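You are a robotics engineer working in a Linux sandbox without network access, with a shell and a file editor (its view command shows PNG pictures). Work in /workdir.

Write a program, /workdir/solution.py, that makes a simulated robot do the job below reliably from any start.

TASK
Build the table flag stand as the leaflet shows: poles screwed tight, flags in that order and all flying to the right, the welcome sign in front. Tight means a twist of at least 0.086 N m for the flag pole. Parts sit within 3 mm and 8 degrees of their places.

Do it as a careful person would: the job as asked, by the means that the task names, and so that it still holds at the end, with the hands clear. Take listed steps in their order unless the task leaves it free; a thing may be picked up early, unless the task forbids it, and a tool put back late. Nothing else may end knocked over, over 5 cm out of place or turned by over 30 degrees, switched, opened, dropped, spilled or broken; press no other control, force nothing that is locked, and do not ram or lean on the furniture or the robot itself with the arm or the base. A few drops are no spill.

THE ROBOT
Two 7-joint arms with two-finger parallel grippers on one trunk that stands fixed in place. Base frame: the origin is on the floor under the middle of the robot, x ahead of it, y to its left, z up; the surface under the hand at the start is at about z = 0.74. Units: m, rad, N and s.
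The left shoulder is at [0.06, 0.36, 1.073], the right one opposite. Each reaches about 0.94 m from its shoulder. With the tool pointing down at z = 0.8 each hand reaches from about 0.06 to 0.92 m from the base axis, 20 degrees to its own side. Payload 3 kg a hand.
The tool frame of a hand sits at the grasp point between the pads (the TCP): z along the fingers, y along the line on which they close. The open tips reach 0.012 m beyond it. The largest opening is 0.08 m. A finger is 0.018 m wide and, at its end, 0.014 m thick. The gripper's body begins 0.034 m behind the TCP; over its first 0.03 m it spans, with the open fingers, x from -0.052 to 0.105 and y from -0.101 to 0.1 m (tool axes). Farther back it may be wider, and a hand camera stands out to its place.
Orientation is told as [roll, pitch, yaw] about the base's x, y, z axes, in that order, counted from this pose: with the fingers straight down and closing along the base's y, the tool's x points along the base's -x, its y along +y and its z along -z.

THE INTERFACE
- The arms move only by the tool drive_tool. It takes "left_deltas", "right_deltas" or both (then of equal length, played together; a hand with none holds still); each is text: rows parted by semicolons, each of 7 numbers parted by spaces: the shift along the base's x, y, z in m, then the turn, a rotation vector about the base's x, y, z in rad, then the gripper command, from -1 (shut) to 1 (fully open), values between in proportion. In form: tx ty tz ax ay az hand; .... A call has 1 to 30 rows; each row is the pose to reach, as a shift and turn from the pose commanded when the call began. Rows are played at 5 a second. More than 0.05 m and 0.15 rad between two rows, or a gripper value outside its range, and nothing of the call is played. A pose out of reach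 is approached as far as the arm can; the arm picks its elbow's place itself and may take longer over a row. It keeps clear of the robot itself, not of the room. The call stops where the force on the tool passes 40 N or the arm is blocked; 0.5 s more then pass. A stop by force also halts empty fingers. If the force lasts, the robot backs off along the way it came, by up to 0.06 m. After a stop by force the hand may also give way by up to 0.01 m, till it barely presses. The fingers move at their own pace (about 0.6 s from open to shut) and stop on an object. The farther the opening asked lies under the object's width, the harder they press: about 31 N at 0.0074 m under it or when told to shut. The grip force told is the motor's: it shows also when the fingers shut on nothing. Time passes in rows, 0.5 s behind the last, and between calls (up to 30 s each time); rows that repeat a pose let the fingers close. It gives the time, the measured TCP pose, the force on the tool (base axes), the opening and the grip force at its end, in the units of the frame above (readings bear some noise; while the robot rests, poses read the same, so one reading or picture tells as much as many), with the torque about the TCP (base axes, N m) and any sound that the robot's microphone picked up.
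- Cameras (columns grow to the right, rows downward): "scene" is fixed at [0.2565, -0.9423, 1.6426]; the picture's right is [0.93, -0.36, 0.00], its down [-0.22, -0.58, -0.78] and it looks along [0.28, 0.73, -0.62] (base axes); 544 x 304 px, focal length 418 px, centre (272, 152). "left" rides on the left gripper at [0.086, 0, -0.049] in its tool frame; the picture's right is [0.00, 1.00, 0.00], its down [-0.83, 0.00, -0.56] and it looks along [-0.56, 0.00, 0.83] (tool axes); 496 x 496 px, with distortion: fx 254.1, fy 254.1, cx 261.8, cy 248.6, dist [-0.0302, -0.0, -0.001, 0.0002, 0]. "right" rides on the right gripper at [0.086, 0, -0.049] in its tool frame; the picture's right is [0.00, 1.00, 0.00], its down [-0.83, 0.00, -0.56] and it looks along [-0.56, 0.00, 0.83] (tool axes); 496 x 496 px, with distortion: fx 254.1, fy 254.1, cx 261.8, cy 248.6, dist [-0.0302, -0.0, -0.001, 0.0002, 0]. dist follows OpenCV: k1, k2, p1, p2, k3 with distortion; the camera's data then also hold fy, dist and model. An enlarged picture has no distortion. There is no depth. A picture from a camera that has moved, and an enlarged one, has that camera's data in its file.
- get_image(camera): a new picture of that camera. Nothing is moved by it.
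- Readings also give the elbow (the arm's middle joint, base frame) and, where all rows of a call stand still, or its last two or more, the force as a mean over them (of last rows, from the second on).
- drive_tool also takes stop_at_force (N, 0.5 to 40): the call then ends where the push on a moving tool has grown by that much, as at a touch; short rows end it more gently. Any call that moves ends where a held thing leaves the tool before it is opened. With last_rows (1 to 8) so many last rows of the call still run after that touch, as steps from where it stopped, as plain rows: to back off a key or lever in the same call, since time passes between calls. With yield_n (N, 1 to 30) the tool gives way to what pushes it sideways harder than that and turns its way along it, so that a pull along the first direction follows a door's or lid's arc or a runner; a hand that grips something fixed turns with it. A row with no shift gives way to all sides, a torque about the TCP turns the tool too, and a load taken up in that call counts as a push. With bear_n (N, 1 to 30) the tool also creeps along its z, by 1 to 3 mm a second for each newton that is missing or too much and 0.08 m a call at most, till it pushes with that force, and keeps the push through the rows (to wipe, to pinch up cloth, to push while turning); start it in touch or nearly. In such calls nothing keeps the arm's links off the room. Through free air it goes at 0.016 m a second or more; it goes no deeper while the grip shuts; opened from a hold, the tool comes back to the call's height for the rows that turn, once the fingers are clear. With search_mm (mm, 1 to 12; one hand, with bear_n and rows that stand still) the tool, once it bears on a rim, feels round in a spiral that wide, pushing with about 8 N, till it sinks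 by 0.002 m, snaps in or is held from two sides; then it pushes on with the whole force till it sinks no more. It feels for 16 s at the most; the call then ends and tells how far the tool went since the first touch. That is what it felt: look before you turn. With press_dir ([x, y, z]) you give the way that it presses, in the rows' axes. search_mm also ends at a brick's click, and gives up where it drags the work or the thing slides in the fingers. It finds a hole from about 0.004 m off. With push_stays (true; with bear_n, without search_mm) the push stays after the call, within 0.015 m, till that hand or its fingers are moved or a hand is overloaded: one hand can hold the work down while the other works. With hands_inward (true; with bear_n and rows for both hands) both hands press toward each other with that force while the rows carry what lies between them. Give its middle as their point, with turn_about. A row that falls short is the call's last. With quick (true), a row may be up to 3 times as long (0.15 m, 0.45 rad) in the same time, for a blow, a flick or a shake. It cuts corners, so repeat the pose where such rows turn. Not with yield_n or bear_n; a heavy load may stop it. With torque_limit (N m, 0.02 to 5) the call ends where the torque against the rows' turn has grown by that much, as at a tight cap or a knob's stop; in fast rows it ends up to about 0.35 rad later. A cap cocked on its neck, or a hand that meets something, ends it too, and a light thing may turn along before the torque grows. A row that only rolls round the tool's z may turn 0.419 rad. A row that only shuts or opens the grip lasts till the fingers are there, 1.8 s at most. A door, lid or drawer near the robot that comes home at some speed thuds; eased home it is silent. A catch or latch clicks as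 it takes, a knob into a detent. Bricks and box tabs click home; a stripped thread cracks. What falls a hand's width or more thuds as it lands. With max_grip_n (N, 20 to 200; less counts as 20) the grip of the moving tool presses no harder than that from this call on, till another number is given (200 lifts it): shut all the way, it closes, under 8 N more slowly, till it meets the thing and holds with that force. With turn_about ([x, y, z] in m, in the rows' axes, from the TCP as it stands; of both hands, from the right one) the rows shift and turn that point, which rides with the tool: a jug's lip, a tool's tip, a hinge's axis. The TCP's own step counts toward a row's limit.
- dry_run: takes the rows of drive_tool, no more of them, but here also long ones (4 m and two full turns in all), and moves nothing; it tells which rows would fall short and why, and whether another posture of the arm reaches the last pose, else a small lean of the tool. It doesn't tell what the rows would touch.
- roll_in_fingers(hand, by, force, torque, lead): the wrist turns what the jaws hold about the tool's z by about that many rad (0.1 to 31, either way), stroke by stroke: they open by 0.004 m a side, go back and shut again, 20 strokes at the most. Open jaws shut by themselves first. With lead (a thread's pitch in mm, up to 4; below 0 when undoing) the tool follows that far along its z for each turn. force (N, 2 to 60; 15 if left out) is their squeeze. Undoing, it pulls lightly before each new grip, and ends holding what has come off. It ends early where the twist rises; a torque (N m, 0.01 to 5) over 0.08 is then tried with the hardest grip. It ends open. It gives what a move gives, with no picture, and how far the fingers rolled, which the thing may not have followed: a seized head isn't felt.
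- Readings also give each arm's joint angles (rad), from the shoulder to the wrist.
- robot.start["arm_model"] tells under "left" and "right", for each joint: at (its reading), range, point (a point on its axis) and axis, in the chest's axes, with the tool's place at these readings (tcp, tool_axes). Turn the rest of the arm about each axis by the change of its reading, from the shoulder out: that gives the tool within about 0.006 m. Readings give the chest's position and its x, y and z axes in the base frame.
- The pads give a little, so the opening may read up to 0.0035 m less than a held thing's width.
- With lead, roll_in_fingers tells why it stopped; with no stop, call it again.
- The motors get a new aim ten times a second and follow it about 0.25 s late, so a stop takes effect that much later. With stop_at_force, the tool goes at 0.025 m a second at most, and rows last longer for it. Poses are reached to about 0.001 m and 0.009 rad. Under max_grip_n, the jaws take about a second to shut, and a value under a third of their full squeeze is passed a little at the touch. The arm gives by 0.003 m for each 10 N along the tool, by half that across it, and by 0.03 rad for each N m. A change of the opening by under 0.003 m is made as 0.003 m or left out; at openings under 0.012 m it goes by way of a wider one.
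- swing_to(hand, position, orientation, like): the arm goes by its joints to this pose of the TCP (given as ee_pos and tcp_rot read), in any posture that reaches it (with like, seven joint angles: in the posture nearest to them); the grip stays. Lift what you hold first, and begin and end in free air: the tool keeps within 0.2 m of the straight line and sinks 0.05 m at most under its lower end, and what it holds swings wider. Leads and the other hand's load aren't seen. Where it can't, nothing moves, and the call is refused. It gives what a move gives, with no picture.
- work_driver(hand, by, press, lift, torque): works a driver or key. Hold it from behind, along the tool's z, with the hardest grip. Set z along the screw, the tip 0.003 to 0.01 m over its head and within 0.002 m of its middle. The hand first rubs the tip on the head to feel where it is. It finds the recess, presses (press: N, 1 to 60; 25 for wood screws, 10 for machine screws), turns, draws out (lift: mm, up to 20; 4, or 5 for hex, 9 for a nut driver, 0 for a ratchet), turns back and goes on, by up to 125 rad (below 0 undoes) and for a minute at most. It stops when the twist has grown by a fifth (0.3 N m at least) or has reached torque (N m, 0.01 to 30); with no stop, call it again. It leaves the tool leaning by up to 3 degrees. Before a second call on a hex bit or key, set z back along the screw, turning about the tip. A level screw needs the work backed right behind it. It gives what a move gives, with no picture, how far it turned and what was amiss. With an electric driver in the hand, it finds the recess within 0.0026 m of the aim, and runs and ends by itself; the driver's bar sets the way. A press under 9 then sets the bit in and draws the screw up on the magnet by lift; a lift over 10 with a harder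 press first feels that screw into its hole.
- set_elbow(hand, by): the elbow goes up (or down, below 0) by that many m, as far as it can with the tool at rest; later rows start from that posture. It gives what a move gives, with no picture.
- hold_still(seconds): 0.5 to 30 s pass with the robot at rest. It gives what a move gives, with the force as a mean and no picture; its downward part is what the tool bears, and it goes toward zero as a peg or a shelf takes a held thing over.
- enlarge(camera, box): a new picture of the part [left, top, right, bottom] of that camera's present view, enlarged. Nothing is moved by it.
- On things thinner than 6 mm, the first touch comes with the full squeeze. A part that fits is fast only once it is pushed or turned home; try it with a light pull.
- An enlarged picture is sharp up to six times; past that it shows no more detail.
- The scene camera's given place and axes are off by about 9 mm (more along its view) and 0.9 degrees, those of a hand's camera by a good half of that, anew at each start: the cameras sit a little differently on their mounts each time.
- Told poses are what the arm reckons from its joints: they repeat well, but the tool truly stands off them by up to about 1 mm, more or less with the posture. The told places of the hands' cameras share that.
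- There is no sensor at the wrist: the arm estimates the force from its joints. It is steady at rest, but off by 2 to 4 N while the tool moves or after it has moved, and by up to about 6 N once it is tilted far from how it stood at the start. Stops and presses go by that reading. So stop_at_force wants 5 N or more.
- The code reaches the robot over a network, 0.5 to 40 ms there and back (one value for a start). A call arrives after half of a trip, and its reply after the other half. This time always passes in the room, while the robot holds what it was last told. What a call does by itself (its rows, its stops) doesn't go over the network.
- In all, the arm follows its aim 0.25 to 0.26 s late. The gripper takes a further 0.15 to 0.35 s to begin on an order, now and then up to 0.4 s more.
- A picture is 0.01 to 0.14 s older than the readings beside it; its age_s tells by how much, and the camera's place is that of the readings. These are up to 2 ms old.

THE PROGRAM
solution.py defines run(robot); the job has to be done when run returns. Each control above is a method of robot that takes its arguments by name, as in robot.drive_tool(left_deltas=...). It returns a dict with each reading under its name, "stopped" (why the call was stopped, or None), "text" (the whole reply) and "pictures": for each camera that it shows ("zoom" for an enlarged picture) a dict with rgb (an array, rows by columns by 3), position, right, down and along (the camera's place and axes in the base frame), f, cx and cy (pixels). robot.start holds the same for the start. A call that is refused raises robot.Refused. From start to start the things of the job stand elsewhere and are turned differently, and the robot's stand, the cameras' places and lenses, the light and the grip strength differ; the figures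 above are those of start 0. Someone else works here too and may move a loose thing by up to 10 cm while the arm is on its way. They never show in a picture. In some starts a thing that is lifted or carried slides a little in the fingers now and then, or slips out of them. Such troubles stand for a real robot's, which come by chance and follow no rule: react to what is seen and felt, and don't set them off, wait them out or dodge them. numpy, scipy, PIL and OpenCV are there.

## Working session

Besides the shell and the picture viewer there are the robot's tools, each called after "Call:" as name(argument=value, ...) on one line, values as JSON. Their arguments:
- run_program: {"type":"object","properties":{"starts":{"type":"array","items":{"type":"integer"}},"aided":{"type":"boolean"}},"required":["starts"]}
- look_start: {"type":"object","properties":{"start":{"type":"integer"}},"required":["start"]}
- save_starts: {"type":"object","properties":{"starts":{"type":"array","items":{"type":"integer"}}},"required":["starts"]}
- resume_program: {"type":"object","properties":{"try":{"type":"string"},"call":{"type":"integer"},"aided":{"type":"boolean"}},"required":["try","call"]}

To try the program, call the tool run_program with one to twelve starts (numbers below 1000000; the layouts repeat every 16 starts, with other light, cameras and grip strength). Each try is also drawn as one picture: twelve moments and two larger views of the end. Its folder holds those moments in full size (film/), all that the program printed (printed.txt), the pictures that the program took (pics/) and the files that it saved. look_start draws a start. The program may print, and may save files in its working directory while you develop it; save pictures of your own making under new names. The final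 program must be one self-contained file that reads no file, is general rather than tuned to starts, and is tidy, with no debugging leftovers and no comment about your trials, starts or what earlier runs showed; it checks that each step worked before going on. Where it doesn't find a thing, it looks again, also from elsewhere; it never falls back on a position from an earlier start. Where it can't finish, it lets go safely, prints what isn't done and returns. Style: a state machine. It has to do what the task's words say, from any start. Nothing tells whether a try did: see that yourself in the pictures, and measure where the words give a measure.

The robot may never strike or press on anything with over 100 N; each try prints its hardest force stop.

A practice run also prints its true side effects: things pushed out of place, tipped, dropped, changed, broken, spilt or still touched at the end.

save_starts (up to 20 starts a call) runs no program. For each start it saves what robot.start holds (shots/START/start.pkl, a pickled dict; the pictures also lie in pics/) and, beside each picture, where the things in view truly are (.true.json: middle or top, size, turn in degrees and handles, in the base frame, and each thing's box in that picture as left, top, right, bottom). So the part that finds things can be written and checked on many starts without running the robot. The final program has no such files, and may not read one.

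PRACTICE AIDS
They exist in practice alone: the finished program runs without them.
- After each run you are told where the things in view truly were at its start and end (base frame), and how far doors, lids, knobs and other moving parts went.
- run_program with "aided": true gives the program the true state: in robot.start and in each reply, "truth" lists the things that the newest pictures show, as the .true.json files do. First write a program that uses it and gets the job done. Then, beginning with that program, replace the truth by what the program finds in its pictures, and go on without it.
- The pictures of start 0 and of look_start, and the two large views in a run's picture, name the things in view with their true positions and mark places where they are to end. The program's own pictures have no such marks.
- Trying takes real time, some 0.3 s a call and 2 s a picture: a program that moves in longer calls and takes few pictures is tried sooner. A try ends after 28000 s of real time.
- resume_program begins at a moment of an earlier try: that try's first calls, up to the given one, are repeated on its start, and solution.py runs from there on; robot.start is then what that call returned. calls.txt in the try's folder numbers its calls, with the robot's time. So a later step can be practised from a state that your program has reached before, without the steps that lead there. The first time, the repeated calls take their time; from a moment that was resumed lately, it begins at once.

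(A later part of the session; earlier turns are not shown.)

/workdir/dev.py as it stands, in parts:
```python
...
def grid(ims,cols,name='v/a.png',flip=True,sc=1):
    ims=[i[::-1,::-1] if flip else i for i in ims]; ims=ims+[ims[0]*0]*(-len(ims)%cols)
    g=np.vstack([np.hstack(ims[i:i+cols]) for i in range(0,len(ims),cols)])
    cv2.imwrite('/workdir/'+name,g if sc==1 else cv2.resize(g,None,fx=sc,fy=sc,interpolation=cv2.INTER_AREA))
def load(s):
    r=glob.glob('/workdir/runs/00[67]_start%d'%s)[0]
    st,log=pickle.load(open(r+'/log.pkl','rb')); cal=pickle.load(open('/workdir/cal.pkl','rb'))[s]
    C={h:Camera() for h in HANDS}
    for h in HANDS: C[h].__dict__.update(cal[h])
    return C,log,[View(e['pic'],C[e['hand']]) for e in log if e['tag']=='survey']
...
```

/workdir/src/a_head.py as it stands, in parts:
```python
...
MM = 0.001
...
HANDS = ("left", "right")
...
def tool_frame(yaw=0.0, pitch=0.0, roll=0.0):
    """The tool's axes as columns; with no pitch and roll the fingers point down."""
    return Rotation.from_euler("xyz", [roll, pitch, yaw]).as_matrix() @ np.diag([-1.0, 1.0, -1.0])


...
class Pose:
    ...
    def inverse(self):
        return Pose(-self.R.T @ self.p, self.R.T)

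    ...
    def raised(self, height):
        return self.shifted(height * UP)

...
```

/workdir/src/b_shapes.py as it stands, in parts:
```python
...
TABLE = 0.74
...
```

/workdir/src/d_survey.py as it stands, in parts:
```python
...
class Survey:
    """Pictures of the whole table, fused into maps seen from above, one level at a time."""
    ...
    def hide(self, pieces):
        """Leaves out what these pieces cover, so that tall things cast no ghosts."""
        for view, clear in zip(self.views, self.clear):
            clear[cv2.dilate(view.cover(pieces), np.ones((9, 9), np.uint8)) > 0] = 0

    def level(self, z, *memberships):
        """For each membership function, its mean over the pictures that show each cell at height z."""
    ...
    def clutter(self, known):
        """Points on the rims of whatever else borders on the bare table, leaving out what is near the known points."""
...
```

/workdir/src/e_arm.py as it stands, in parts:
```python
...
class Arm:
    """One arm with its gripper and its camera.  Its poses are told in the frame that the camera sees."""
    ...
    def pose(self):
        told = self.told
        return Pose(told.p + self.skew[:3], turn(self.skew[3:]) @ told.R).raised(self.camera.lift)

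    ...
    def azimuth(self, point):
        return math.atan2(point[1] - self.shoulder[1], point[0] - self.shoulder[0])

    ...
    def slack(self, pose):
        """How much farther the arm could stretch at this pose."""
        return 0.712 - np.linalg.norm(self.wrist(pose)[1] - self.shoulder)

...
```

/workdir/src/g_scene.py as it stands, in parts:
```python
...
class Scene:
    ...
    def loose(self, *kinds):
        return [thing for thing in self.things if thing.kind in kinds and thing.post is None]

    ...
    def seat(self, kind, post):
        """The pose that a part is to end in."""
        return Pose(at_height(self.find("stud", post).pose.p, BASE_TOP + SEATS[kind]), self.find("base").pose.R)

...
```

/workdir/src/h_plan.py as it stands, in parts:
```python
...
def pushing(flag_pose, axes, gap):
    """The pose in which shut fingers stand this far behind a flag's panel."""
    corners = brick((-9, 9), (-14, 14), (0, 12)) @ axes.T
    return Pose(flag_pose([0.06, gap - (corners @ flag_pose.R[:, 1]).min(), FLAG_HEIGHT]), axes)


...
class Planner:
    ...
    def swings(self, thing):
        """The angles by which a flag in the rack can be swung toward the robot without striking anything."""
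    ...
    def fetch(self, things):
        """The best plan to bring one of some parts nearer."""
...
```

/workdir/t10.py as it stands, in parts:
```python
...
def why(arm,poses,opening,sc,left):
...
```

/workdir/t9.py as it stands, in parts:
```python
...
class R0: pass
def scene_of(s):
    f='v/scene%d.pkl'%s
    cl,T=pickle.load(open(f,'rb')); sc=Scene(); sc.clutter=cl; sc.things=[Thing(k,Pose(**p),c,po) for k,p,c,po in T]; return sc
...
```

```bash
cd /workdir; cat src/j_work.py src/k_job.py; cat o_log.py o_x.py dev.py
```

```text
# ------------------------------------------------------------------ skills

class Worker:
    """The motions and measurements that the job is made of."""

    def __init__(self, robot):
        self.robot = robot
        self.arms = [Arm(robot, name) for name in HANDS]
        self.scene = Scene()
        self.planner = Planner(self.scene, self.arms)
        self.load = None    # the part that is held
        self.holder = None  # the arm that holds it
        self.grip = None

    # -------- getting about

    def hang(self, arm):
        """How far below the tool's point the hand and its load can reach."""
        if arm is not self.holder:
            return 0.06
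        return max(0.06, arm.pose.p[2] - (arm.pose @ self.grip.inverse())(SKINS[self.load.kind])[:, 2].min())

    def travel(self, arm, goal):
        """Goes straight to a pose if there is room for that, else over everything."""
        for other in self.arms:
            if other is not arm:
                self.park(other)
        self.cross(arm, goal)

    def cross(self, arm, goal):
        start, hang = arm.pose, self.hang(arm)
        poses = arm.line(start, goal, Arm.NEAR)
        if arm is self.holder or not self.scene.things or effort(arm, poses, arm.asked, self.scene.points()) > EASY:
            first, last = overhead(arm, start, hang), overhead(arm, goal, hang)
            poses = (arm.line(start, first, 0.025) + [first] + arm.line(first, last, Arm.TRAVEL) + [last]
                     + arm.line(last, goal, 0.025))
        arm.follow(poses + [goal])

    def park(self, arm):
        parking = Pose([0.30, 0.40 * arm.side, 1.18], tool_frame())
        if np.linalg.norm(arm.pose.p - parking.p) > 0.01:
            self.cross(arm, parking)

    # -------- measuring

    def screens(self, view, thing):
        """The pieces of other things that may hide a thing, or be taken for it."""
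        def distance(other):
            return np.linalg.norm(other.points.mean(0) - view.eye.p)

        return [piece for other in self.scene.things if other is not thing and other.kind not in FIXTURES
                and (other.golden and thing.golden or distance(other) < distance(thing)) for piece in other.pieces]

    def measure(self, view, thing, spread, reach, pivot=(0, 0, 0), screens=None):
        """A thing's pose in a picture; Trouble if it isn't there."""
        screens = self.screens(view, thing) if screens is None else screens
        pose, quality = fit([view], thing.shape, thing.pose, thing.feature, spread, reach, screens, pivot)
        if quality < 0.5:
            raise Trouble(f"a {thing.kind} is not where it was expected")
        return pose

    def sight(self, arm, thing, reach):
        """Measures a standing thing from where the hand is."""
        top = thing.points[thing.points[:, 2] > thing.points[:, 2].max() - 0.06]
        view = arm.look(top, reach + 3 * MM)
        spread = {"flag": (8, 8, 0.3, 3, 3, 100), "sign": (8, 8, 0.3, 10, 0, 50), "pole": (5, 5, 0.3, 8, 8, 0)}
        thing.pose = self.measure(view, thing, spread.get(thing.kind, (8, 8, 0.2, 0, 0, 0)), reach)

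    def check_load(self, view):
        """Measures how the held part sits in the fingers; it may slide and turn between the pads."""
        tool, part = view.tool, self.load
        part.pose = tool @ self.grip.inverse()
        shape = [self.grip.inverse()(piece) for piece in part.shape]
        spread = (2, 0.3, 2, 30 if part.kind == "finial" else 5, 30, 0 if part.kind in ("rosette", "pole", "finial") else 5)
        pose, quality = fit([view], shape, tool, part.feature, spread, 6 * MM, self.screens(view, part))
        if quality < 0.5:
            raise Trouble(f"the {part.kind} has shifted in the fingers")
        part.pose = pose @ self.grip.inverse()
        self.grip = part.pose.inverse() @ tool

    def vantage(self, arm, poses, target):
        """Of some poses of the tool, a free one from which the target shows against a plain background."""
        tip = target.points[target.points[:, 2].argmax()]
        golden = np.concatenate([thing.points for thing in self.scene.things
                                 if thing.golden and thing is not self.load and thing.post != target.post])
        points = self.scene.points(self.load)

        def cost(pose):
            eye = (pose @ MOUNT).p
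            rays = (golden - eye) / np.linalg.norm(golden - eye, axis=1, keepdims=True)
            apart = np.linalg.norm(rays - unit(tip - eye), axis=1).min()
            return effort(arm, [pose], arm.asked, points) + 3 * math.exp(-apart / 0.04)

        return min(poses, key=cost)

    # -------- taking and leaving

    def grasp(self, arm, thing, grasp):
        """Looks at a part from close by and shuts the fingers on it."""
        grip = thing.pose.inverse() @ grasp
        arm.asked = WIDE[thing.kind]
        self.travel(arm, arm.pulled_in(grasp.raised(0.055)))
        expected = thing.pose
        self.sight(arm, thing, 14 * MM)
        if thing.kind == "pole":
            tip = POLE_LENGTH * UP
            thing.pose = Pose(thing.pose(tip) - tip, expected.R)
        grasp = thing.pose @ grip
        top = thing.points[:, 2].max() - grasp.p[2] + 19 * MM
        arm.move(grasp.raised(top))
        if arm.feel(-top * UP, Arm.GENTLE, 10):
            raise Trouble(f"the fingers met something on their way to a {thing.kind}")
        arm.settle(grasp, 0.6 * MM)
        arm.jaws(0.0)

    def take(self, arm, thing, grasp):
        self.grasp(arm, thing, grasp)
        self.load, self.holder, self.grip = thing, arm, thing.pose.inverse() @ arm.pose
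        arm.move(arm.pose.raised({"flag": 0.06, "pole": 0.04}.get(thing.kind, 0.03)), 8 * MM)
        self.check_load(arm.look((arm.pose @ self.grip.inverse())(SKINS[thing.kind]), 8 * MM))

    def let_go(self, arm, rise=0.05):
        self.load.pose = arm.pose @ self.grip.inverse()
        arm.jaws(WIDE[self.load.kind])
        self.load = self.holder = self.grip = None
        arm.move(arm.pose.raised(rise), 10 * MM)

    def put_down(self, arm, spot):
        """Stands the held round part on the table."""
        part = self.load
        _, pose = easiest(arm, round_about(spot, self.grip), WIDE[part.kind], self.scene.points(part))
        self.travel(arm, pose.raised(0.03))
        arm.move(pose.raised(5 * MM))
        arm.feel(-4.7 * MM * UP)
        self.let_go(arm)
        part.pose = Pose(spot)
        self.sight(arm, part, 8 * MM)

    # -------- fitting

    def line_up(self, arm, post):
        """Brings the held part just over its post, by a picture that shows both.  Returns the pose of its seat."""
        part, scene = self.load, self.scene
        kind = part.kind
        cost, seated = self.planner.delivery(arm, kind, self.grip, post, part)
        if cost == math.inf:
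            raise Trouble(f"the {kind} can't be brought to its post")
        seat = Pose(scene.seat(kind, post).p, yawed((seated @ self.grip.inverse()).yaw))
        entry = ENTRIES[kind] - SEATS[kind]
        target = scene.find({"rosette": "stud", "pole": "rosette"}.get(kind, "pole"), post)
        over = seat.raised(entry + 20 * MM) @ self.grip
        self.travel(arm, self.vantage(arm, [over @ Pose([0, y, 0]) for y in (-0.03, -0.02, 0.02, 0.03)], target))

        part.pose = arm.pose @ self.grip.inverse()
        foot = part.points[part.points[:, 2] < part.pose.p[2] + 0.06]
        top = target.points[target.points[:, 2] > target.points[:, 2].max() - 0.025]
        view = arm.look(np.r_[foot[np.linalg.norm(foot[:, :2] - part.pose.p[:2], axis=1) < 0.02], top], 9 * MM)
        self.check_load(view)
        screens = [piece for other in scene.things if other.post != post and other.golden or other is part
                   for piece in other.pieces]
        target.pose = self.measure(view, target, (6, 6, 0.05, 0, 0, 0), 8 * MM, screens=screens)
        seat = Pose(at_height(target.pose.p, seat.p[2]), seat.R)
        if kind == "pole":
            over = Pose(view.tool.p, view.tool.R).shifted(seat.raised(entry).p - part.pose.p)
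        else:
            over = seat.raised(entry) @ self.grip
        arm.follow(arm.line(arm.pose, over.raised(15 * MM), Arm.NEAR) + arm.line(over.raised(15 * MM), over.raised(2 * MM), 7 * MM))
        arm.settle(over.raised(2 * MM), point=self.grip.inverse().p)
        return seat

    def height_over(self, arm, seat):
        return (arm.pose @ self.grip.inverse()).p[2] - seat.p[2]

    def thread_on(self, arm, post):
        """Gets the held part's hole onto its post.  Returns the pose of its seat."""
        kind = self.load.kind
        entry = ENTRIES[kind] - SEATS[kind]
        for attempt in range(3):
            seat = self.line_up(arm, post)
            arm.feel(-8 * MM * UP)
            if self.height_over(arm, seat) > entry - 4 * MM:
                arm.play([arm.pose] * 6, bear_n=5, **({"search_mm": 3} if attempt else {}))
            if self.height_over(arm, seat) < entry - 4 * MM:
                return seat
            arm.move(arm.pose.raised(20 * MM))
        raise Trouble(f"the {kind} does not go onto its post")

    def leave_on(self, arm, post, seat):
        part = self.load
        self.let_go(arm)
        part.post, part.pose = post, seat

    def screw_down(self, arm, pole):
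        """Spins a pole down its thread by its tip."""
        for _ in range(3):
            arm.reply = self.robot.roll_in_fingers(hand=arm.name, by=31, force=30, torque=0.1, lead=1.0)
            print(arm.reply["stopped"], arm.reply["fingers rolled"])
            if arm.reply["stopped"]:
                break

    def wrench(self, arm, pole):
        """Tightens a pole by its thick shaft, where the fingers have twice the lever, until they slip."""
        stroke = self.planner.wrench_stroke(arm, pole)
        arm.asked = 30 * MM
        outside = stroke[0].shifted(-0.06 * unit(at_height(stroke[0].R[:, 2], 0)))
        self.travel(arm, outside)
        for _ in range(2):
            arm.move(stroke[0], 10 * MM)
            arm.settle(stroke[0], 0.6 * MM)
            arm.jaws(0.0)
            arm.play([Pose(arm.pose.p, pose.R @ stroke[0].R.T @ arm.pose.R) for pose in stroke])
            arm.jaws(30 * MM)
        arm.move(stroke[0], 10 * MM)
        arm.move(outside)


# ------------------------------------------------------------------ the job

class Job(Worker):
    def __init__(self, robot):
        super().__init__(robot)
        self.views = []

    def photograph(self):
        for arm in self.arms:
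            self.park(arm)
        self.views = []
        for arm, ys in zip(self.arms, ((0.45, 0.18), (-0.35, -0.08))):
            views = []
            for x, y in ((0.42, ys[0]), (0.66, ys[0]), (0.66, ys[1]), (0.42, ys[1])):
                arm.move(Pose([x, y, 1.12], tool_frame()), Arm.TRAVEL)
                views.append(arm.picture([42, 0, 482, 440]))
            arm.camera.grey = table_tint(views)
            self.views += views
            self.park(arm)

    def map_table(self):
        survey = Survey(self.views)
        base = survey.base()
        block, poles = survey.block()
        flags = survey.flags()
        things = [Thing("base", base), Thing("block", block), Thing("rack", flags["green"])]
        things += [Thing("stud", Pose(base(STUD_PLACES[post])), post=post) for post in POSTS]
        things += [Thing("pole", Pose(place)) for place in poles]
        things += [Thing("flag", pose, colour) for colour, pose in flags.items()]
        things.append(Thing("sign", flags["green"] @ Pose(SIGN_IN_RACK)))
        survey.hide([piece for thing in things if thing.kind == "pole" for piece in thing.pieces])
        for kind, places in zip(("rosette", "finial"), survey.loose_parts()):
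            things += [Thing(kind, Pose(place)) for place in places]
        self.scene.things = things
        self.scene.clutter = survey.clutter(np.concatenate([thing.points for thing in things]))

    def calibration_poses(self, arm, place):
        middle = arm.twisted(place, np.zeros(3), 0.0).yaw
        groups = [[Pose(at_height(place, TABLE + height), tool_frame(middle + yaw)) for yaw in yaws]
                  for height, yaws in ((0.28, (0, -1.5, 1.5)), (0.12, (1.5, 0, -1.5)))]
        for shift, roll in ((0.05, 0), (-0.05, 0), (0, 0.4), (0, -0.4)):
            groups.append([Pose(place, tool_frame(middle, 0, roll)) @ Pose([0, shift, -0.135])])
        return groups

    def calibrate_arm(self, arm):
        points = self.scene.points()

        def awkwardness(thing):
            poses = sum(self.calibration_poses(arm, thing.pose.p), [])
            return effort(arm, poses, Arm.OPEN, points) + flat_distance(thing.pose.p, (0.58, 0.12 * arm.side))

        thing = min(self.scene.loose("rosette", "finial"), key=awkwardness)
        groups = []
        for poses in self.calibration_poses(arm, thing.pose.p):
            groups.append([])
            for pose in poses:
                self.travel(arm, pose)
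                groups[-1].append(arm.look(thing.pose.p + 0.01 * UP, 0.038))
        left = calibrate(arm.camera, groups, thing.shape, thing.pose.p)
        print("cal", arm.name, thing.kind, thing.pose.p, awkwardness(thing), left, arm.camera.mend, arm.camera.lift)
        self.park(arm)
import pickle,time,os,traceback
np.set_printoptions(precision=2,suppress=True,linewidth=220)
class Logged:
    def __init__(s,robot,n=0): s._r=robot; s.n=n; s.start=robot.start; s.Refused=robot.Refused; s.last=robot.start
    def __getattr__(s,k):
        f=getattr(s._r,k)
        def g(**kw):
            s.n+=1; o=f(**kw)
            if k not in('enlarge','get_image','dry_run'):
                s.last=o
                h=kw.get('hand') or ('left' if 'left_deltas' in kw else 'right'); ex={a:b for a,b in kw.items() if 'deltas' not in a and a!='hand'}
                rows=kw.get(h+'_deltas','').split(';')
                if VERB or ex or o['stopped']:
                    print('  #%d %s %s n%d %s p%s F%s T%s op%.1f g%.0f %s'%(s.n,k[:5],h[0],len(rows),ex or '',np.round(np.array(o[h+'_ee_pos'])*1000,1).tolist(),o[h+'_contact_force'],o[h+'_wrist_torque'],o[h+'_opening']*1000,o[h+'_grasp_force'],(o['stopped'] or '')[:60]),
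                          {a:b for a,b in o.items() if not a.startswith(('left','right','chest','stopped')) and a not in('text','stopped','clock','pictures','truth')} or '')
            return o
        return g
VERB=False; LOG=[None]; FITS=[]
_fit=fit
def fit(views,shape,guess,feature,spread,reach,behind=(),pivot=(0,0,0)):
    p,q=_fit(views,shape,guess,feature,spread,reach,behind,pivot)
    if spread[0]!=30:
        d=guess.inverse()@p; n=LOG[0].n; v=views[-1]; name='fit_%03d_%d'%(n,len(FITS)); FITS.append(name)
        print('  %s q%.2f d%s r%s'%(name,q,d.p*1000,np.round(turn_of(d.R)*1000)))
        im=v.rgb[...,::-1].copy(); m=cv2.dilate(v.cover(v.hand_pieces()+list(behind)),np.ones((7,7),np.uint8))
        P,_=outline(v,[p(x) for x in shape],m,5.0)
        for x in v.project(P): cv2.circle(im,tuple(np.round(x).astype(int)),1,(255,0,255),-1)
        im=im[::-1,::-1].copy(); cv2.putText(im,'%s %.2f'%(name[4:],q),(5,22),0,0.7,(255,255,255),2); cv2.imwrite(name+'.jpg',im)
        pickle.dump(dump((views,shape,guess,spread,reach,list(behind),pivot,getattr(feature,'__name__',''),[c.cell_contents for c in feature.__closure__ or ()])),open(name+'.pkl','wb'))
    return p,q
def dump(o,memo=None):
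    memo={} if memo is None else memo
    if isinstance(o,(list,tuple)): return type(o)(dump(x,memo) for x in o)
    if isinstance(o,dict): return {k:dump(v,memo) for k,v in o.items() if k not in('pictures','truth') }
    if isinstance(o,Logged): return {'@':'robot'}
    if type(o).__name__ in globals() and type(o) is globals()[type(o).__name__] and hasattr(o,'__dict__') and not isinstance(o,Rotation):
        if id(o) not in memo:
            memo[id(o)]=d={'@':type(o).__name__}; d.update({k:dump(v,memo) for k,v in o.__dict__.items() if k!='views'})
        return memo[id(o)]
    return o
def undump(o,robot=None,memo=None):
    memo={} if memo is None else memo
    if isinstance(o,(list,tuple)): return type(o)(undump(x,robot,memo) for x in o)
    if isinstance(o,dict):
        if o.get('@')=='robot': return robot
        if '@' in o:
            if id(o) not in memo:
                c=globals()[o['@']]; memo[id(o)]=x=c.__new__(c); x.__dict__.update({k:undump(v,robot,memo) for k,v in o.items() if k!='@'})
            return memo[id(o)]
        return {k:undump(v,robot,memo) for k,v in o.items()}
    return o
def checkpoint(job,name=''):
    print('== checkpoint',job.robot.n,name); pickle.dump(dump(job),open('job_%03d.pkl'%job.robot.n,'wb'))
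def begin(robot):
    if 'RESUME' in globals():
        r=LOG[0]=Logged(robot,RESUME[0]); job=undump(pickle.loads(RESUME[1]),r); job.views=[]
        for a in job.arms: a.reply=robot.start
        return job
    LOG[0]=Logged(robot); return Job(LOG[0])
def snap(arm,name,pts,margin):
    v=arm.look(pts,margin); cv2.imwrite('snap_%03d_%s.jpg'%(LOG[0].n,name),v.rgb[::-1,::-1,::-1]); return v
def run(robot):
    global VERB
    job=begin(robot); sc=job.scene; L,R=job.arms
    R.asked=0.01
    job.cross(R,Pose([0.5,-0.2,1.25],tool_frame()))
    for k,yaw in enumerate((math.pi/2,0)):
        R.move(Pose([0.5,-0.2,1.25],tool_frame(yaw)))
        # left camera looks level along -y
        if k==0:
            g=Pose([0.5,0.14,1.40],tool_frame(-math.pi/2,-0.97))
            L.move(g,0.04)
        v=L.look(R.pose([0,0,-0.11]),0.17)
        im=v.rgb[...,::-1].copy()
        for lo,hi in BODY_BOXES:
            c=np.array(list(itertools.product(*zip(lo,hi)))); h=cv2.convexHull(v.project(R.pose(c)).astype(np.int32)); cv2.polylines(im,[h],True,(255,0,255),1)
        for z in range(0,260,20):
            for y in range(-100,101,20):
                p=R.pose(MM*np.array([0,y,-z] if k==0 else [y,0,-z])); cv2.circle(im,tuple(np.round(v.project(p)).astype(int)),2 if y==0 or z==100 else 1,(0,0,255),-1)
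        cv2.imwrite('hand%d.png'%k,im[::-1,::-1]); pickle.dump(dump((v,R.pose)),open('hand%d.pkl'%k,'wb'))
import glob,pickle,time,sys
for f in sorted(glob.glob('/workdir/src/*.py')): exec(compile(open(f).read(),f,'exec'))
np.set_printoptions(precision=2,suppress=True,linewidth=200)
def draw(view,pieces,sc=1,col=(255,0,255),im=None,hid=True):
    if im is None: im=cv2.resize(view.rgb,None,fx=sc,fy=sc,interpolation=cv2.INTER_CUBIC)[...,::-1].copy()
    m=view.cover(view.hand_pieces()) if hid else np.zeros(view.rgb.shape[:2],np.uint8)
    if len(pieces):
      P,n=outline(view,pieces,m)
      for p in view.project(P): cv2.circle(im,tuple(np.round((p+0.5)*sc-0.5).astype(int)),1 if sc>1 else 0,col,-1)
    return im
def grid(ims,cols,name='v/a.png',flip=True,sc=1):
    ims=[i[::-1,::-1] if flip else i for i in ims]; ims=ims+[ims[0]*0]*(-len(ims)%cols)
    g=np.vstack([np.hstack(ims[i:i+cols]) for i in range(0,len(ims),cols)])
    cv2.imwrite('/workdir/'+name,g if sc==1 else cv2.resize(g,None,fx=sc,fy=sc,interpolation=cv2.INTER_AREA))
def load(s):
    r=glob.glob('/workdir/runs/00[67]_start%d'%s)[0]
    st,log=pickle.load(open(r+'/log.pkl','rb')); cal=pickle.load(open('/workdir/cal.pkl','rb'))[s]
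    C={h:Camera() for h in HANDS}
    for h in HANDS: C[h].__dict__.update(cal[h])
    return C,log,[View(e['pic'],C[e['hand']]) for e in log if e['tag']=='survey']
def mkview(d):
    v=View.__new__(View); v.__dict__.update(d); v.told=Pose(**d['told']); c=Camera(); c.__dict__.update(d['camera']); v.camera=c; return v
def meas(r):
    log,T=pickle.load(open('/workdir/runs/%s/log.pkl'%r,'rb'))
    return [(e['tag'],mkview(e['v'])) for e in log],[Thing(k,Pose(**p),c) for k,c,p in T]
def pfit(views,fn,p0,feature,windows=(14,10,7,4,3,3),hide=None,sig=3.0):
    p0=np.array(p0,float); p=p0.copy(); maps=[feature(*v.tints()).astype(np.float32) for v in views]
    masks=[cv2.dilate(v.cover(v.hand_pieces()+(hide or [])),np.ones((7,7),np.uint8)) for v in views]
    def sd(v,piece,spots):
        h=cv2.convexHull(v.project(piece).astype(np.float32),returnPoints=False)[:,0]; q=v.project(piece)[h]; e=np.roll(q,-1,0)-q; l=np.linalg.norm(e,axis=1); k=l>1e-3
        n=np.c_[e[k,1],-e[k,0]]/l[k,None]; return (spots@n.T-(q[k]*n).sum(1)).max(1)
    for w in windows:
        M=[]; P=fn(p)
        for v,m,mask in zip(views,maps,masks):
            allm=v.cover(P)|mask
            for i,piece in enumerate(P):
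                pts,n=outline(v,[piece],allm)
                if len(pts)<2: continue
                px=v.project(pts); o,s=nearest_edges(m,px,n,w); M.append((v,i,px+n*o[:,None],ramp(s,0.02,0.1)/np.sqrt(1+(o/(0.35*w))**2)))
        def res(q):
            P=fn(q); return np.concatenate([wt*sd(v,P[i],sp) for v,i,sp,wt in M]+[(q-p0)/sig])
        r=least_squares(res,p,max_nfev=10,diff_step=None,x_scale=1.0); p=r.x
    return p,np.sqrt(np.mean(r.fun**2))
```

```bash
cd /workdir; cat t9.py t10.py; ls runs v shots | head -150
```

```text
from dev import *
import os,copy
class R0: pass
def scene_of(s):
    f='v/scene%d.pkl'%s
    cl,T=pickle.load(open(f,'rb')); sc=Scene(); sc.clutter=cl; sc.things=[Thing(k,Pose(**p),c,po) for k,p,c,po in T]; return sc
if __name__=='__main__':
  for s in [int(a) for a in sys.argv[1:]]:
    sc=scene_of(s); r=R0(); r.start={}; arms=[Arm(r,h) for h in HANDS]; P=Planner(sc,arms); out=[]; t0=time.time()
    def do(p,post):
        t=p.thing; n=(t.colour or t.kind)[:3]
        if p.swing:
            a,_=P.swing_stroke(t,p.swing); t.pose=spun(t.pose,p.swing); out.append('swing%s%.0f'%(a.name[0].upper(),math.degrees(p.swing)))
        elif p.post is None:
            g=t.pose.inverse()@p.grasp; q=P.put_down(p.arm,t,g,post)
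            out.append('[%s %s%.1f t%.0f x%.0f >%.2f,%.2f]'%(n,p.arm.name[0].upper(),p.cost,math.degrees(p.grasp.lean),g.p[0]*1000,*q.p[:2])); t.pose=q; t.fetched=True
        else: out.append('%s%d%s%.1f'%(n,post,p.arm.name[0].upper(),p.cost)); t.post=post; t.pose=sc.seat(t.kind,post)
    try:
      for kind in('rosette','pole','flag','finial'):
        if kind=='pole':
            while P.hemmed_in():
                p=P.fetch(P.hemmed_in())
                if p.cost==math.inf: out.append('NOFETCH'); break
                do(p,None)
        while sc.empty_posts(kind):
            post=sc.empty_posts(kind)[-1]
            T=[t for t in sc.loose(kind) if t.colour in(None,('blue','yellow','red','green')[post])]
            do(P.next_move(T,post),post)
    except Trouble as e: out.append('FAIL '+str(e))
    print(s,*out,'%.0fs'%(time.time()-t0),flush=True)
from t9 import *
def why(arm,poses,opening,sc,left):
    o=[]
    for p in poses:
        g=[]
        for t in sc.things+[None]:
            if t in left: continue
            pts=sc.clutter if t is None else t.points; n='clutter' if t is None else t.kind+str(t.post)
            g+=[(box_gap(p,BODY_BOXES,pts),'B'+n),(link_gap(arm,p,pts),'L'+n),(box_gap(p,finger_boxes(opening),pts)+0.005,'F'+n)]
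        g=min(g); o.append('sl%.0f tw%.1f %s %.0f'%(arm.slack(p)*1000,arm.twist(p)[1],g[1],g[0]*1000))
    return ' | '.join(o)
if __name__=='__main__':
    r=R0(); r.start={}; L,R=arms=[Arm(r,h) for h in HANDS]
    sc=scene_of(6); P=Planner(sc,arms)
    for k in('rosette','pole'):
        for i,t in enumerate(sc.loose(k)): t.post=i; t.pose=sc.seat(k,i)
    for c,post in (('green',3),('red',2),('yellow',1)):
        t=[t for t in sc.things if t.colour==c][0]; t.post=post; t.pose=sc.seat('flag',post)
    t=sc.loose('flag')[0]; g=Pose([0.07,0,0.052],tool_frame(0,0.52))
    print(why(R,column(R,t.pose@Pose((0,0,0),yawed(-1.25))@g,0.06),0.024,sc,[t]))
    print(why(R,column(R,sc.seat('flag',0).raised(0.008)@Pose((0,0,0),yawed(-1.05))@g,0.092),0.024,sc,[x for x in sc.things if x.post==0]))
    sc=scene_of(10); t=max(sc.loose('finial'),key=lambda t:t.pose.p[0])
    for pitch,yaw in((30,195),(45,195),(45,180),(60,195),(-30,15),(-45,15)):
        print(pitch,why(R,column(R,Pose(t.pose.p,yawed(math.radians(yaw)))@round_grip('finial',math.radians(pitch))),0.032,sc,[t]))
runs:
002_start1
003_start7
004_start7
005_start7
006_start0
006_start4
007_start1
007_start10
007_start12
007_start13
007_start14
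007_start15
007_start2
007_start3
007_start5
007_start6
007_start8
007_start9
008_start2
008_start4
009_start4
010_start4
011_start4
012_start4
013_start4
014_start4
015_start4
016_start4
017_start4
018_start4
019_start4
020_start4

shots:
0
1
10
11
12
13
14
15
2
3
4
5
6
7
8
9

v:
F008_start2.pkl
F008_start4.pkl
a.png
b.png
o1.txt
o2.txt
scene0.pkl
scene1.pkl
scene10.pkl
scene12.pkl
scene13.pkl
scene14.pkl
scene15.pkl
scene2.pkl
scene3.pkl
scene4.pkl
scene5.pkl
scene6.pkl
scene8.pkl
scene9.pkl
scenes0.png
scenes1.png
```

View /workdir/start0/pics/000_scene.png

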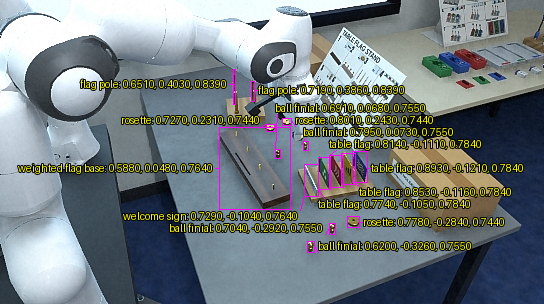

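```bash
cd /workdir; cat > t11.py <<'E'
from t10 import *
r=R0(); r.start={}; L,R=arms=[Arm(r,h) for h in HANDS]
for s in (0,4,6,8):
    sc=scene_of(s); P=Planner(sc,arms)
    for k in('rosette','pole'):
        for i,t in enumerate(sc.loose(k)): t.post=i; t.pose=sc.seat(k,i)
    for c,post in (('green',3),('red',2),('yellow',1)):
        t=[t for t in sc.things if t.colour==c][0]; t.post=post; t.pose=sc.seat('flag',post)
    t=sc.loose('flag')[0]
    p=P.fetch([t]); print(s,t.pose.p,math.degrees(t.pose.yaw),'plan',p.cost,p.swing, 'swings',P.swings(t))
    cl=sc.clutter[sc.clutter[:,2]<TABLE+0.02]; own=t.pose.inverse()(cl); own=own[np.linalg.norm(own[:,:2],axis=1)<0.2]; print(' clutter',np.round(own[:,:2]*1000).astype(int).tolist()[:60])
    for yaw in (0,90,180,270):
      for pitch in (0,15,30,45,-15,-30,-45):
        ax=tool_frame(math.radians(yaw)+R.azimuth(t.pose.p),math.radians(pitch)); q=pushing(t.pose,ax,7*MM)
        if R.slack(q)>-0.02: print('  ',yaw,pitch,why(R,[q,q.raised(0.025),q.raised(0.05)],0.0,sc,[]))
E
python t11.py
```

```text
0 [ 0.9  -0.08  0.76] -99.0 plan 2.6665819185649946 -0.6108652381980155 swings [np.float64(-0.34906585039886595), np.float64(-0.6108652381980155), np.float64(-0.8726646259971647), np.float64(-1.0821041362364845), np.float64(-1.2915436464758039)]
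 clutter [[-83, 45], [-93, 44], [-103, 42], [-112, 40], [-122, 39], [-132, 37], [-142, 36], [-152, 34], [-162, 33], [-172, 31], [-182, 30], [-191, 28], [-84, 55], [161, 104], [151, 102], [141, 101], [131, 99], [121, 98], [112, 96], [102, 95], [92, 93], [82, 92], [72, 90], [62, 88], [-86, 65], [61, 98], [51, 97], [-88, 75], [148, 122], [138, 121], [49, 107], [-89, 85], [137, 131], [127, 129], [117, 127], [107, 126], [97, 124], [87, 123], [77, 121], [48, 116], [-91, 95], [76, 131], [46, 126], [-92, 104], [74, 141], [45, 136], [-94, 114], [73, 151], [43, 146], [-95, 124], [71, 161], [41, 156], [-97, 134], [69, 171], [40, 166], [-98, 144], [78, 182], [68, 180], [38, 176], [-100, 154]]
   0 -30 sl6 tw-0.7 Lflag3 -10 | sl10 tw-0.7 Lflag3 12 | sl13 tw-0.7 Lflag3 34
   0 -45 sl24 tw-0.7 Lflag3 -47 | sl30 tw-0.7 Lflag3 -28 | sl35 tw-0.7 Lflag3 -8
   180 30 sl6 tw2.4 Lflag3 -10 | sl10 tw2.4 Lflag3 12 | sl13 tw2.4 Lflag3 34
   180 45 sl24 tw2.4 Lflag3 -47 | sl30 tw2.4 Lflag3 -28 | sl35 tw2.4 Lflag3 -8
4 [ 0.82 -0.04  0.76] -93.0 plan 2.03171071760189 -1.2915436464758039 swings [np.float64(-0.34906585039886595), np.float64(-0.6108652381980155), np.float64(-0.8726646259971647), np.float64(-1.0821041362364845), np.float64(-1.2915436464758039)]
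 clutter [[88, 46], [78, 46], [188, 62], [178, 61], [168, 61], [158, 60], [148, 59], [138, 59], [88, 56], [78, 56], [68, 55], [58, 55], [48, 54], [38, 54], [28, 53], [137, 69], [127, 68], [117, 68], [107, 67], [97, 67], [87, 66], [57, 65], [177, 81], [167, 81], [157, 80], [147, 79], [137, 79], [127, 78], [117, 78], [107, 77], [97, 77], [57, 75], [96, 87], [86, 86], [56, 85], [-103, 76], [-113, 76], [-123, 75], [-133, 75], [-143, 74], [-153, 74], [-163, 73], [-173, 73], [-183, 72], [86, 96], [56, 95], [-4, 92], [-14, 91], [-24, 91], [-34, 90], [-44, 90], [-54, 89], [-64, 88], [-74, 88], [-84, 87], [-94, 87], [-104, 86], [85, 106], [55, 105], [-5, 102]]
   0 -15 sl22 tw-0.7 Bclutter 0 | sl25 tw-0.7 Bclutter 1 | sl26 tw-0.7 Fclutter 14
   0 -30 sl57 tw-0.7 Bclutter 0 | sl61 tw-0.7 Bclutter 4 | sl65 tw-0.7 Fclutter 19
   0 -45 sl74 tw-0.7 Lflag3 1 | sl81 tw-0.7 Bclutter 8 | sl86 tw-0.7 Fclutter 21
   180 15 sl22 tw2.4 Bclutter 0 | sl25 tw2.4 Bclutter 1 | sl26 tw2.4 Fclutter 14
   180 30 sl57 tw2.4 Bclutter 0 | sl61 tw2.4 Bclutter 4 | sl65 tw2.4 Fclutter 19
   180 45 sl74 tw2.4 Lflag3 1 | sl81 tw2.4 Bclutter 8 | sl86 tw2.4 Fclutter 21
6 [ 0.86 -0.02  0.76] -90.0 plan 2.9285534138858296 -0.6108652381980155 swings [np.float64(-0.34906585039886595), np.float64(-0.6108652381980155), np.float64(-0.8726646259971647), np.float64(-1.0821041362364845), np.float64(-1.2915436464758039)]
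 clutter [[86, 46], [76, 46], [66, 46], [56, 46], [46, 46], [36, 46], [26, 46], [16, 46], [6, 46], [-4, 46], [-84, 46], [-94, 46], [-104, 46], [-114, 46], [-124, 46], [-134, 46], [-144, 46], [-154, 46], [86, 56], [76, 56], [66, 56], [56, 56], [46, 56], [36, 56], [26, 56], [16, 56], [6, 56], [-4, 56], [-84, 56], [-154, 56], [-164, 56], [-174, 56], [-184, 56], [186, 66], [176, 66], [166, 66], [156, 66], [146, 66], [136, 66], [126, 66], [116, 66], [106, 66], [96, 66], [86, 66], [76, 66], [-74, 66], [-84, 66], [76, 76], [-74, 76], [176, 86], [166, 86], [156, 86], [146, 86], [136, 86], [126, 86], [116, 86], [76, 86], [-74, 86], [116, 96], [106, 96]]
   0 -15 sl-19 tw-0.7 Bclutter 0 | sl-16 tw-0.7 Bclutter 4 | sl-15 tw-0.7 Fclutter 15
   0 -30 sl16 tw-0.7 Bclutter 2 | sl21 tw-0.7 Bclutter 10 | sl24 tw-0.7 Fclutter 16
   0 -45 sl35 tw-0.7 Lflag3 2 | sl41 tw-0.7 Lflag3 3 | sl46 tw-0.7 Lflag3 3
   180 15 sl-19 tw2.4 Bclutter 0 | sl-16 tw2.4 Bclutter 4 | sl-15 tw2.4 Fclutter 15
   180 30 sl16 tw2.4 Bclutter 6 | sl21 tw2.4 Bclutter 10 | sl24 tw2.4 Fclutter 16
   180 45 sl35 tw2.4 Lflag3 2 | sl41 tw2.4 Lflag3 3 | sl46 tw2.4 Lflag3 3
8 [ 0.82 -0.13  0.76] -90.0 plan 1.6485632042297957 -1.2915436464758039 swings [np.float64(-0.34906585039886595), np.float64(-0.6108652381980155), np.float64(-0.8726646259971647), np.float64(-1.0821041362364845), np.float64(-1.2915436464758039)]
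 clutter [[191, 54], [181, 54], [171, 54], [161, 54], [151, 54], [141, 54], [131, 54], [111, 54], [71, 54], [61, 54], [51, 54], [41, 54], [31, 54], [21, 54], [11, 54], [1, 54], [131, 64], [121, 64], [111, 64], [101, 64], [91, 64], [81, 64], [71, 64], [-39, 64], [-49, 64], [-59, 64], [-69, 64], [-79, 64], [-89, 64], [181, 74], [171, 74], [161, 74], [151, 74], [141, 74], [131, 74], [121, 74], [111, 74], [71, 74], [-39, 74], [-89, 74], [-99, 74], [-109, 74], [-119, 74], [-129, 74], [-139, 74], [-149, 74], [-159, 74], [-169, 74], [-179, 74], [111, 84], [101, 84], [71, 84], [61, 84], [-39, 84], [101, 94], [71, 94], [61, 94], [-39, 94], [101, 104], [71, 104]]
   0 0 sl-1 tw-0.7 Bclutter 0 | sl0 tw-0.7 Bclutter 1 | sl1 tw-0.7 Fclutter 24
   0 -15 sl46 tw-0.7 Bclutter 0 | sl49 tw-0.7 Bclutter 4 | sl51 tw-0.7 Fclutter 24
   0 -30 sl81 tw-0.7 Bclutter 5 | sl85 tw-0.7 Bclutter 9 | sl89 tw-0.7 Fclutter 24
   0 -45 sl98 tw-0.7 Lflag3 -8 | sl105 tw-0.7 Lflag3 -7 | sl110 tw-0.7 Lflag3 -2
   90 0 sl-4 tw0.9 Bclutter 0 | sl-3 tw0.9 Bclutter 1 | sl-2 tw0.9 Fclutter 10
   90 15 sl-2 tw0.9 Bclutter 0 | sl-1 tw0.9 Bclutter 0 | sl0 tw0.9 Fclutter 13
   90 30 sl-5 tw0.9 Bclutter 0 | sl-2 tw0.9 Bclutter 0 | sl-1 tw0.9 Bclutter 9
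   90 45 sl-11 tw0.9 Lflag3 -39 | sl-8 tw0.9 Lflag3 -21 | sl-6 tw0.9 Bclutter 2
   90 -15 sl-11 tw0.9 Bclutter 0 | sl-10 tw0.9 Bclutter 0 | sl-9 tw0.9 Bclutter 3
   180 0 sl-1 tw2.4 Bclutter 0 | sl0 tw2.4 Bclutter 1 | sl1 tw2.4 Fclutter 24
   180 15 sl46 tw2.4 Bclutter 0 | sl49 tw2.4 Bclutter 4 | sl51 tw2.4 Fclutter 24
   180 30 sl81 tw2.4 Bclutter 5 | sl85 tw2.4 Bclutter 9 | sl89 tw2.4 Fclutter 24
   180 45 sl98 tw2.4 Lflag3 -8 | sl105 tw2.4 Lflag3 -7 | sl110 tw2.4 Lflag3 -2
   270 0 sl-4 tw-2.3 Bclutter 0 | sl-3 tw-2.3 Bclutter 1 | sl-2 tw-2.3 Fclutter 10
   270 15 sl-11 tw-2.3 Bclutter 0 | sl-10 tw-2.3 Bclutter 0 | sl-9 tw-2.3 Fclutter 8
   270 -15 sl-2 tw-2.3 Bclutter 0 | sl-1 tw-2.3 Bclutter 0 | sl0 tw-2.3 Fclutter 13
   270 -30 sl-5 tw-2.3 Bclutter 0 | sl-2 tw-2.3 Bclutter 0 | sl-1 tw-2.3 Bclutter 9
   270 -45 sl-11 tw-2.3 Lflag3 -39 | sl-8 tw-2.3 Lflag3 -21 | sl-6 tw-2.3 Bclutter 2
```

View /workdir/v/scenes0.png

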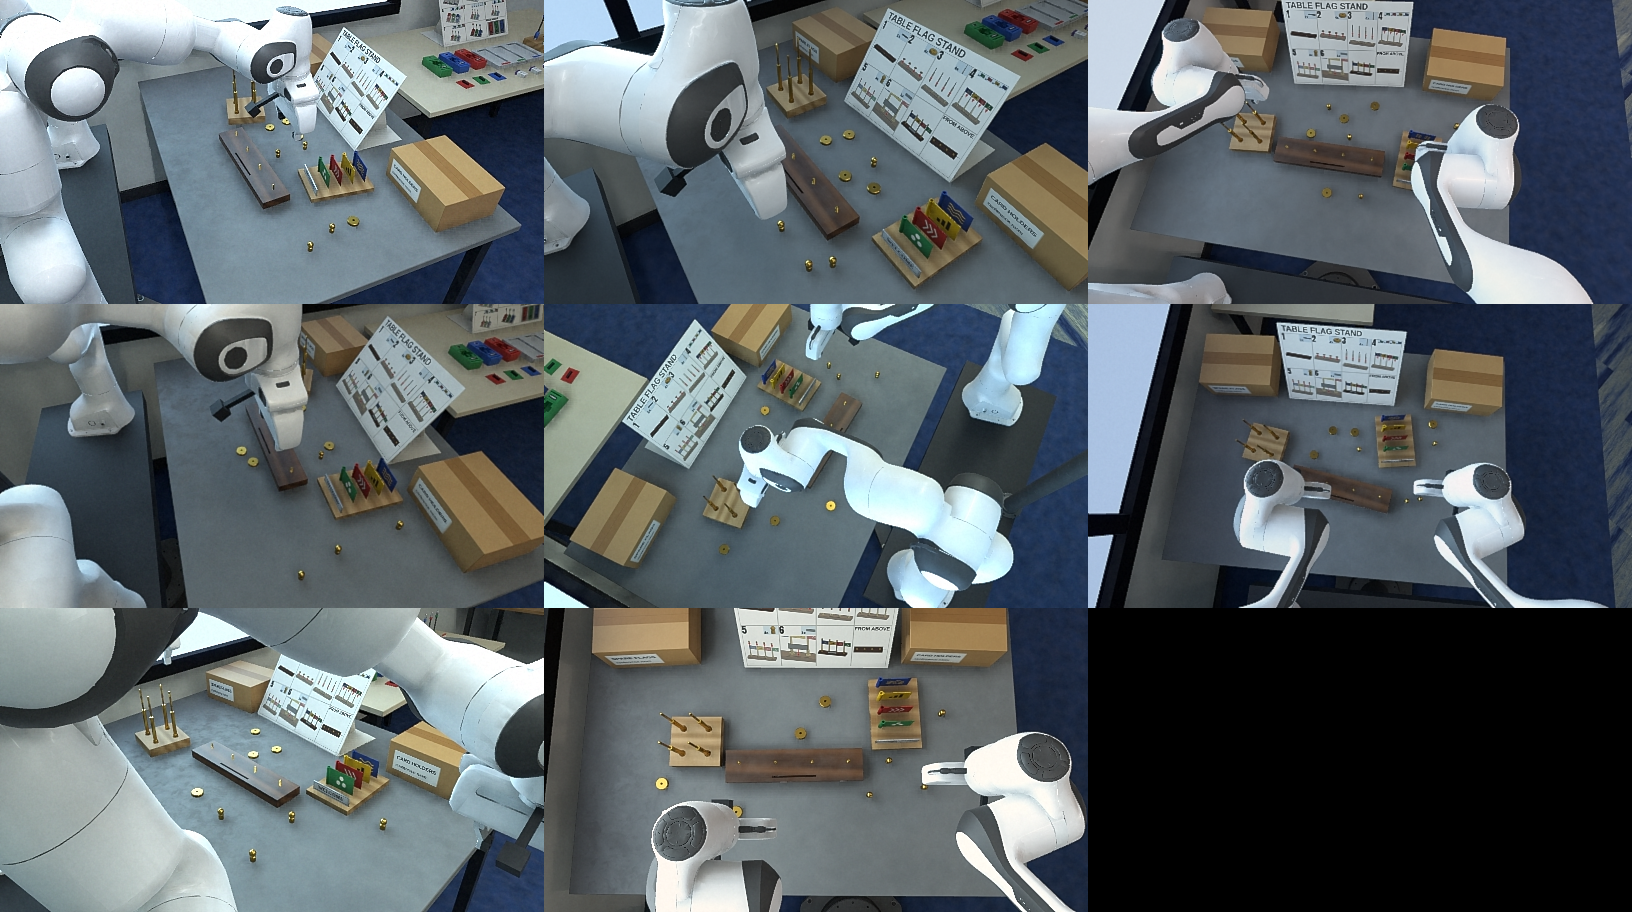

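```bash
cd /workdir; cat > t12.py <<'E'
from t9 import *
ims=[]
for s in [int(a) for a in sys.argv[1:]]:
    C,log,views=load(s); sc=scene_of(s)
    S=Survey(views); S.hide([p for t in sc.things for p in t.pieces])
    cells=np.dstack([S.x,S.y,np.full(S.SIZE,TABLE)])
    S.tints=[tuple(np.moveaxis(v.rgb.astype(np.float32),2,0)) for v in views]
    rgb=np.dstack(S.level(TABLE,lambda r,g,b:b,lambda r,g,b:g,lambda r,g,b:r)).clip(0,255).astype(np.uint8).copy()
    for p in sc.clutter[sc.clutter[:,2]<TABLE+0.02]:
        c=np.round((p[:2]-S.CORNER)/S.CELL).astype(int); cv2.circle(rgb,(int(c[1]),int(c[0])),0,(255,0,255),-1)
    for t in sc.things:
        if t.kind in('flag','finial'):
          for p in t.points:
            c=np.round((p[:2]-S.CORNER)/S.CELL).astype(int); cv2.circle(rgb,(int(c[1]),int(c[0])),0,(0,255,0),-1)
    ims.append(rgb)
grid(ims,3)
E
python t12.py 0 4 6 8 10 12
```

```text
(no output)
```

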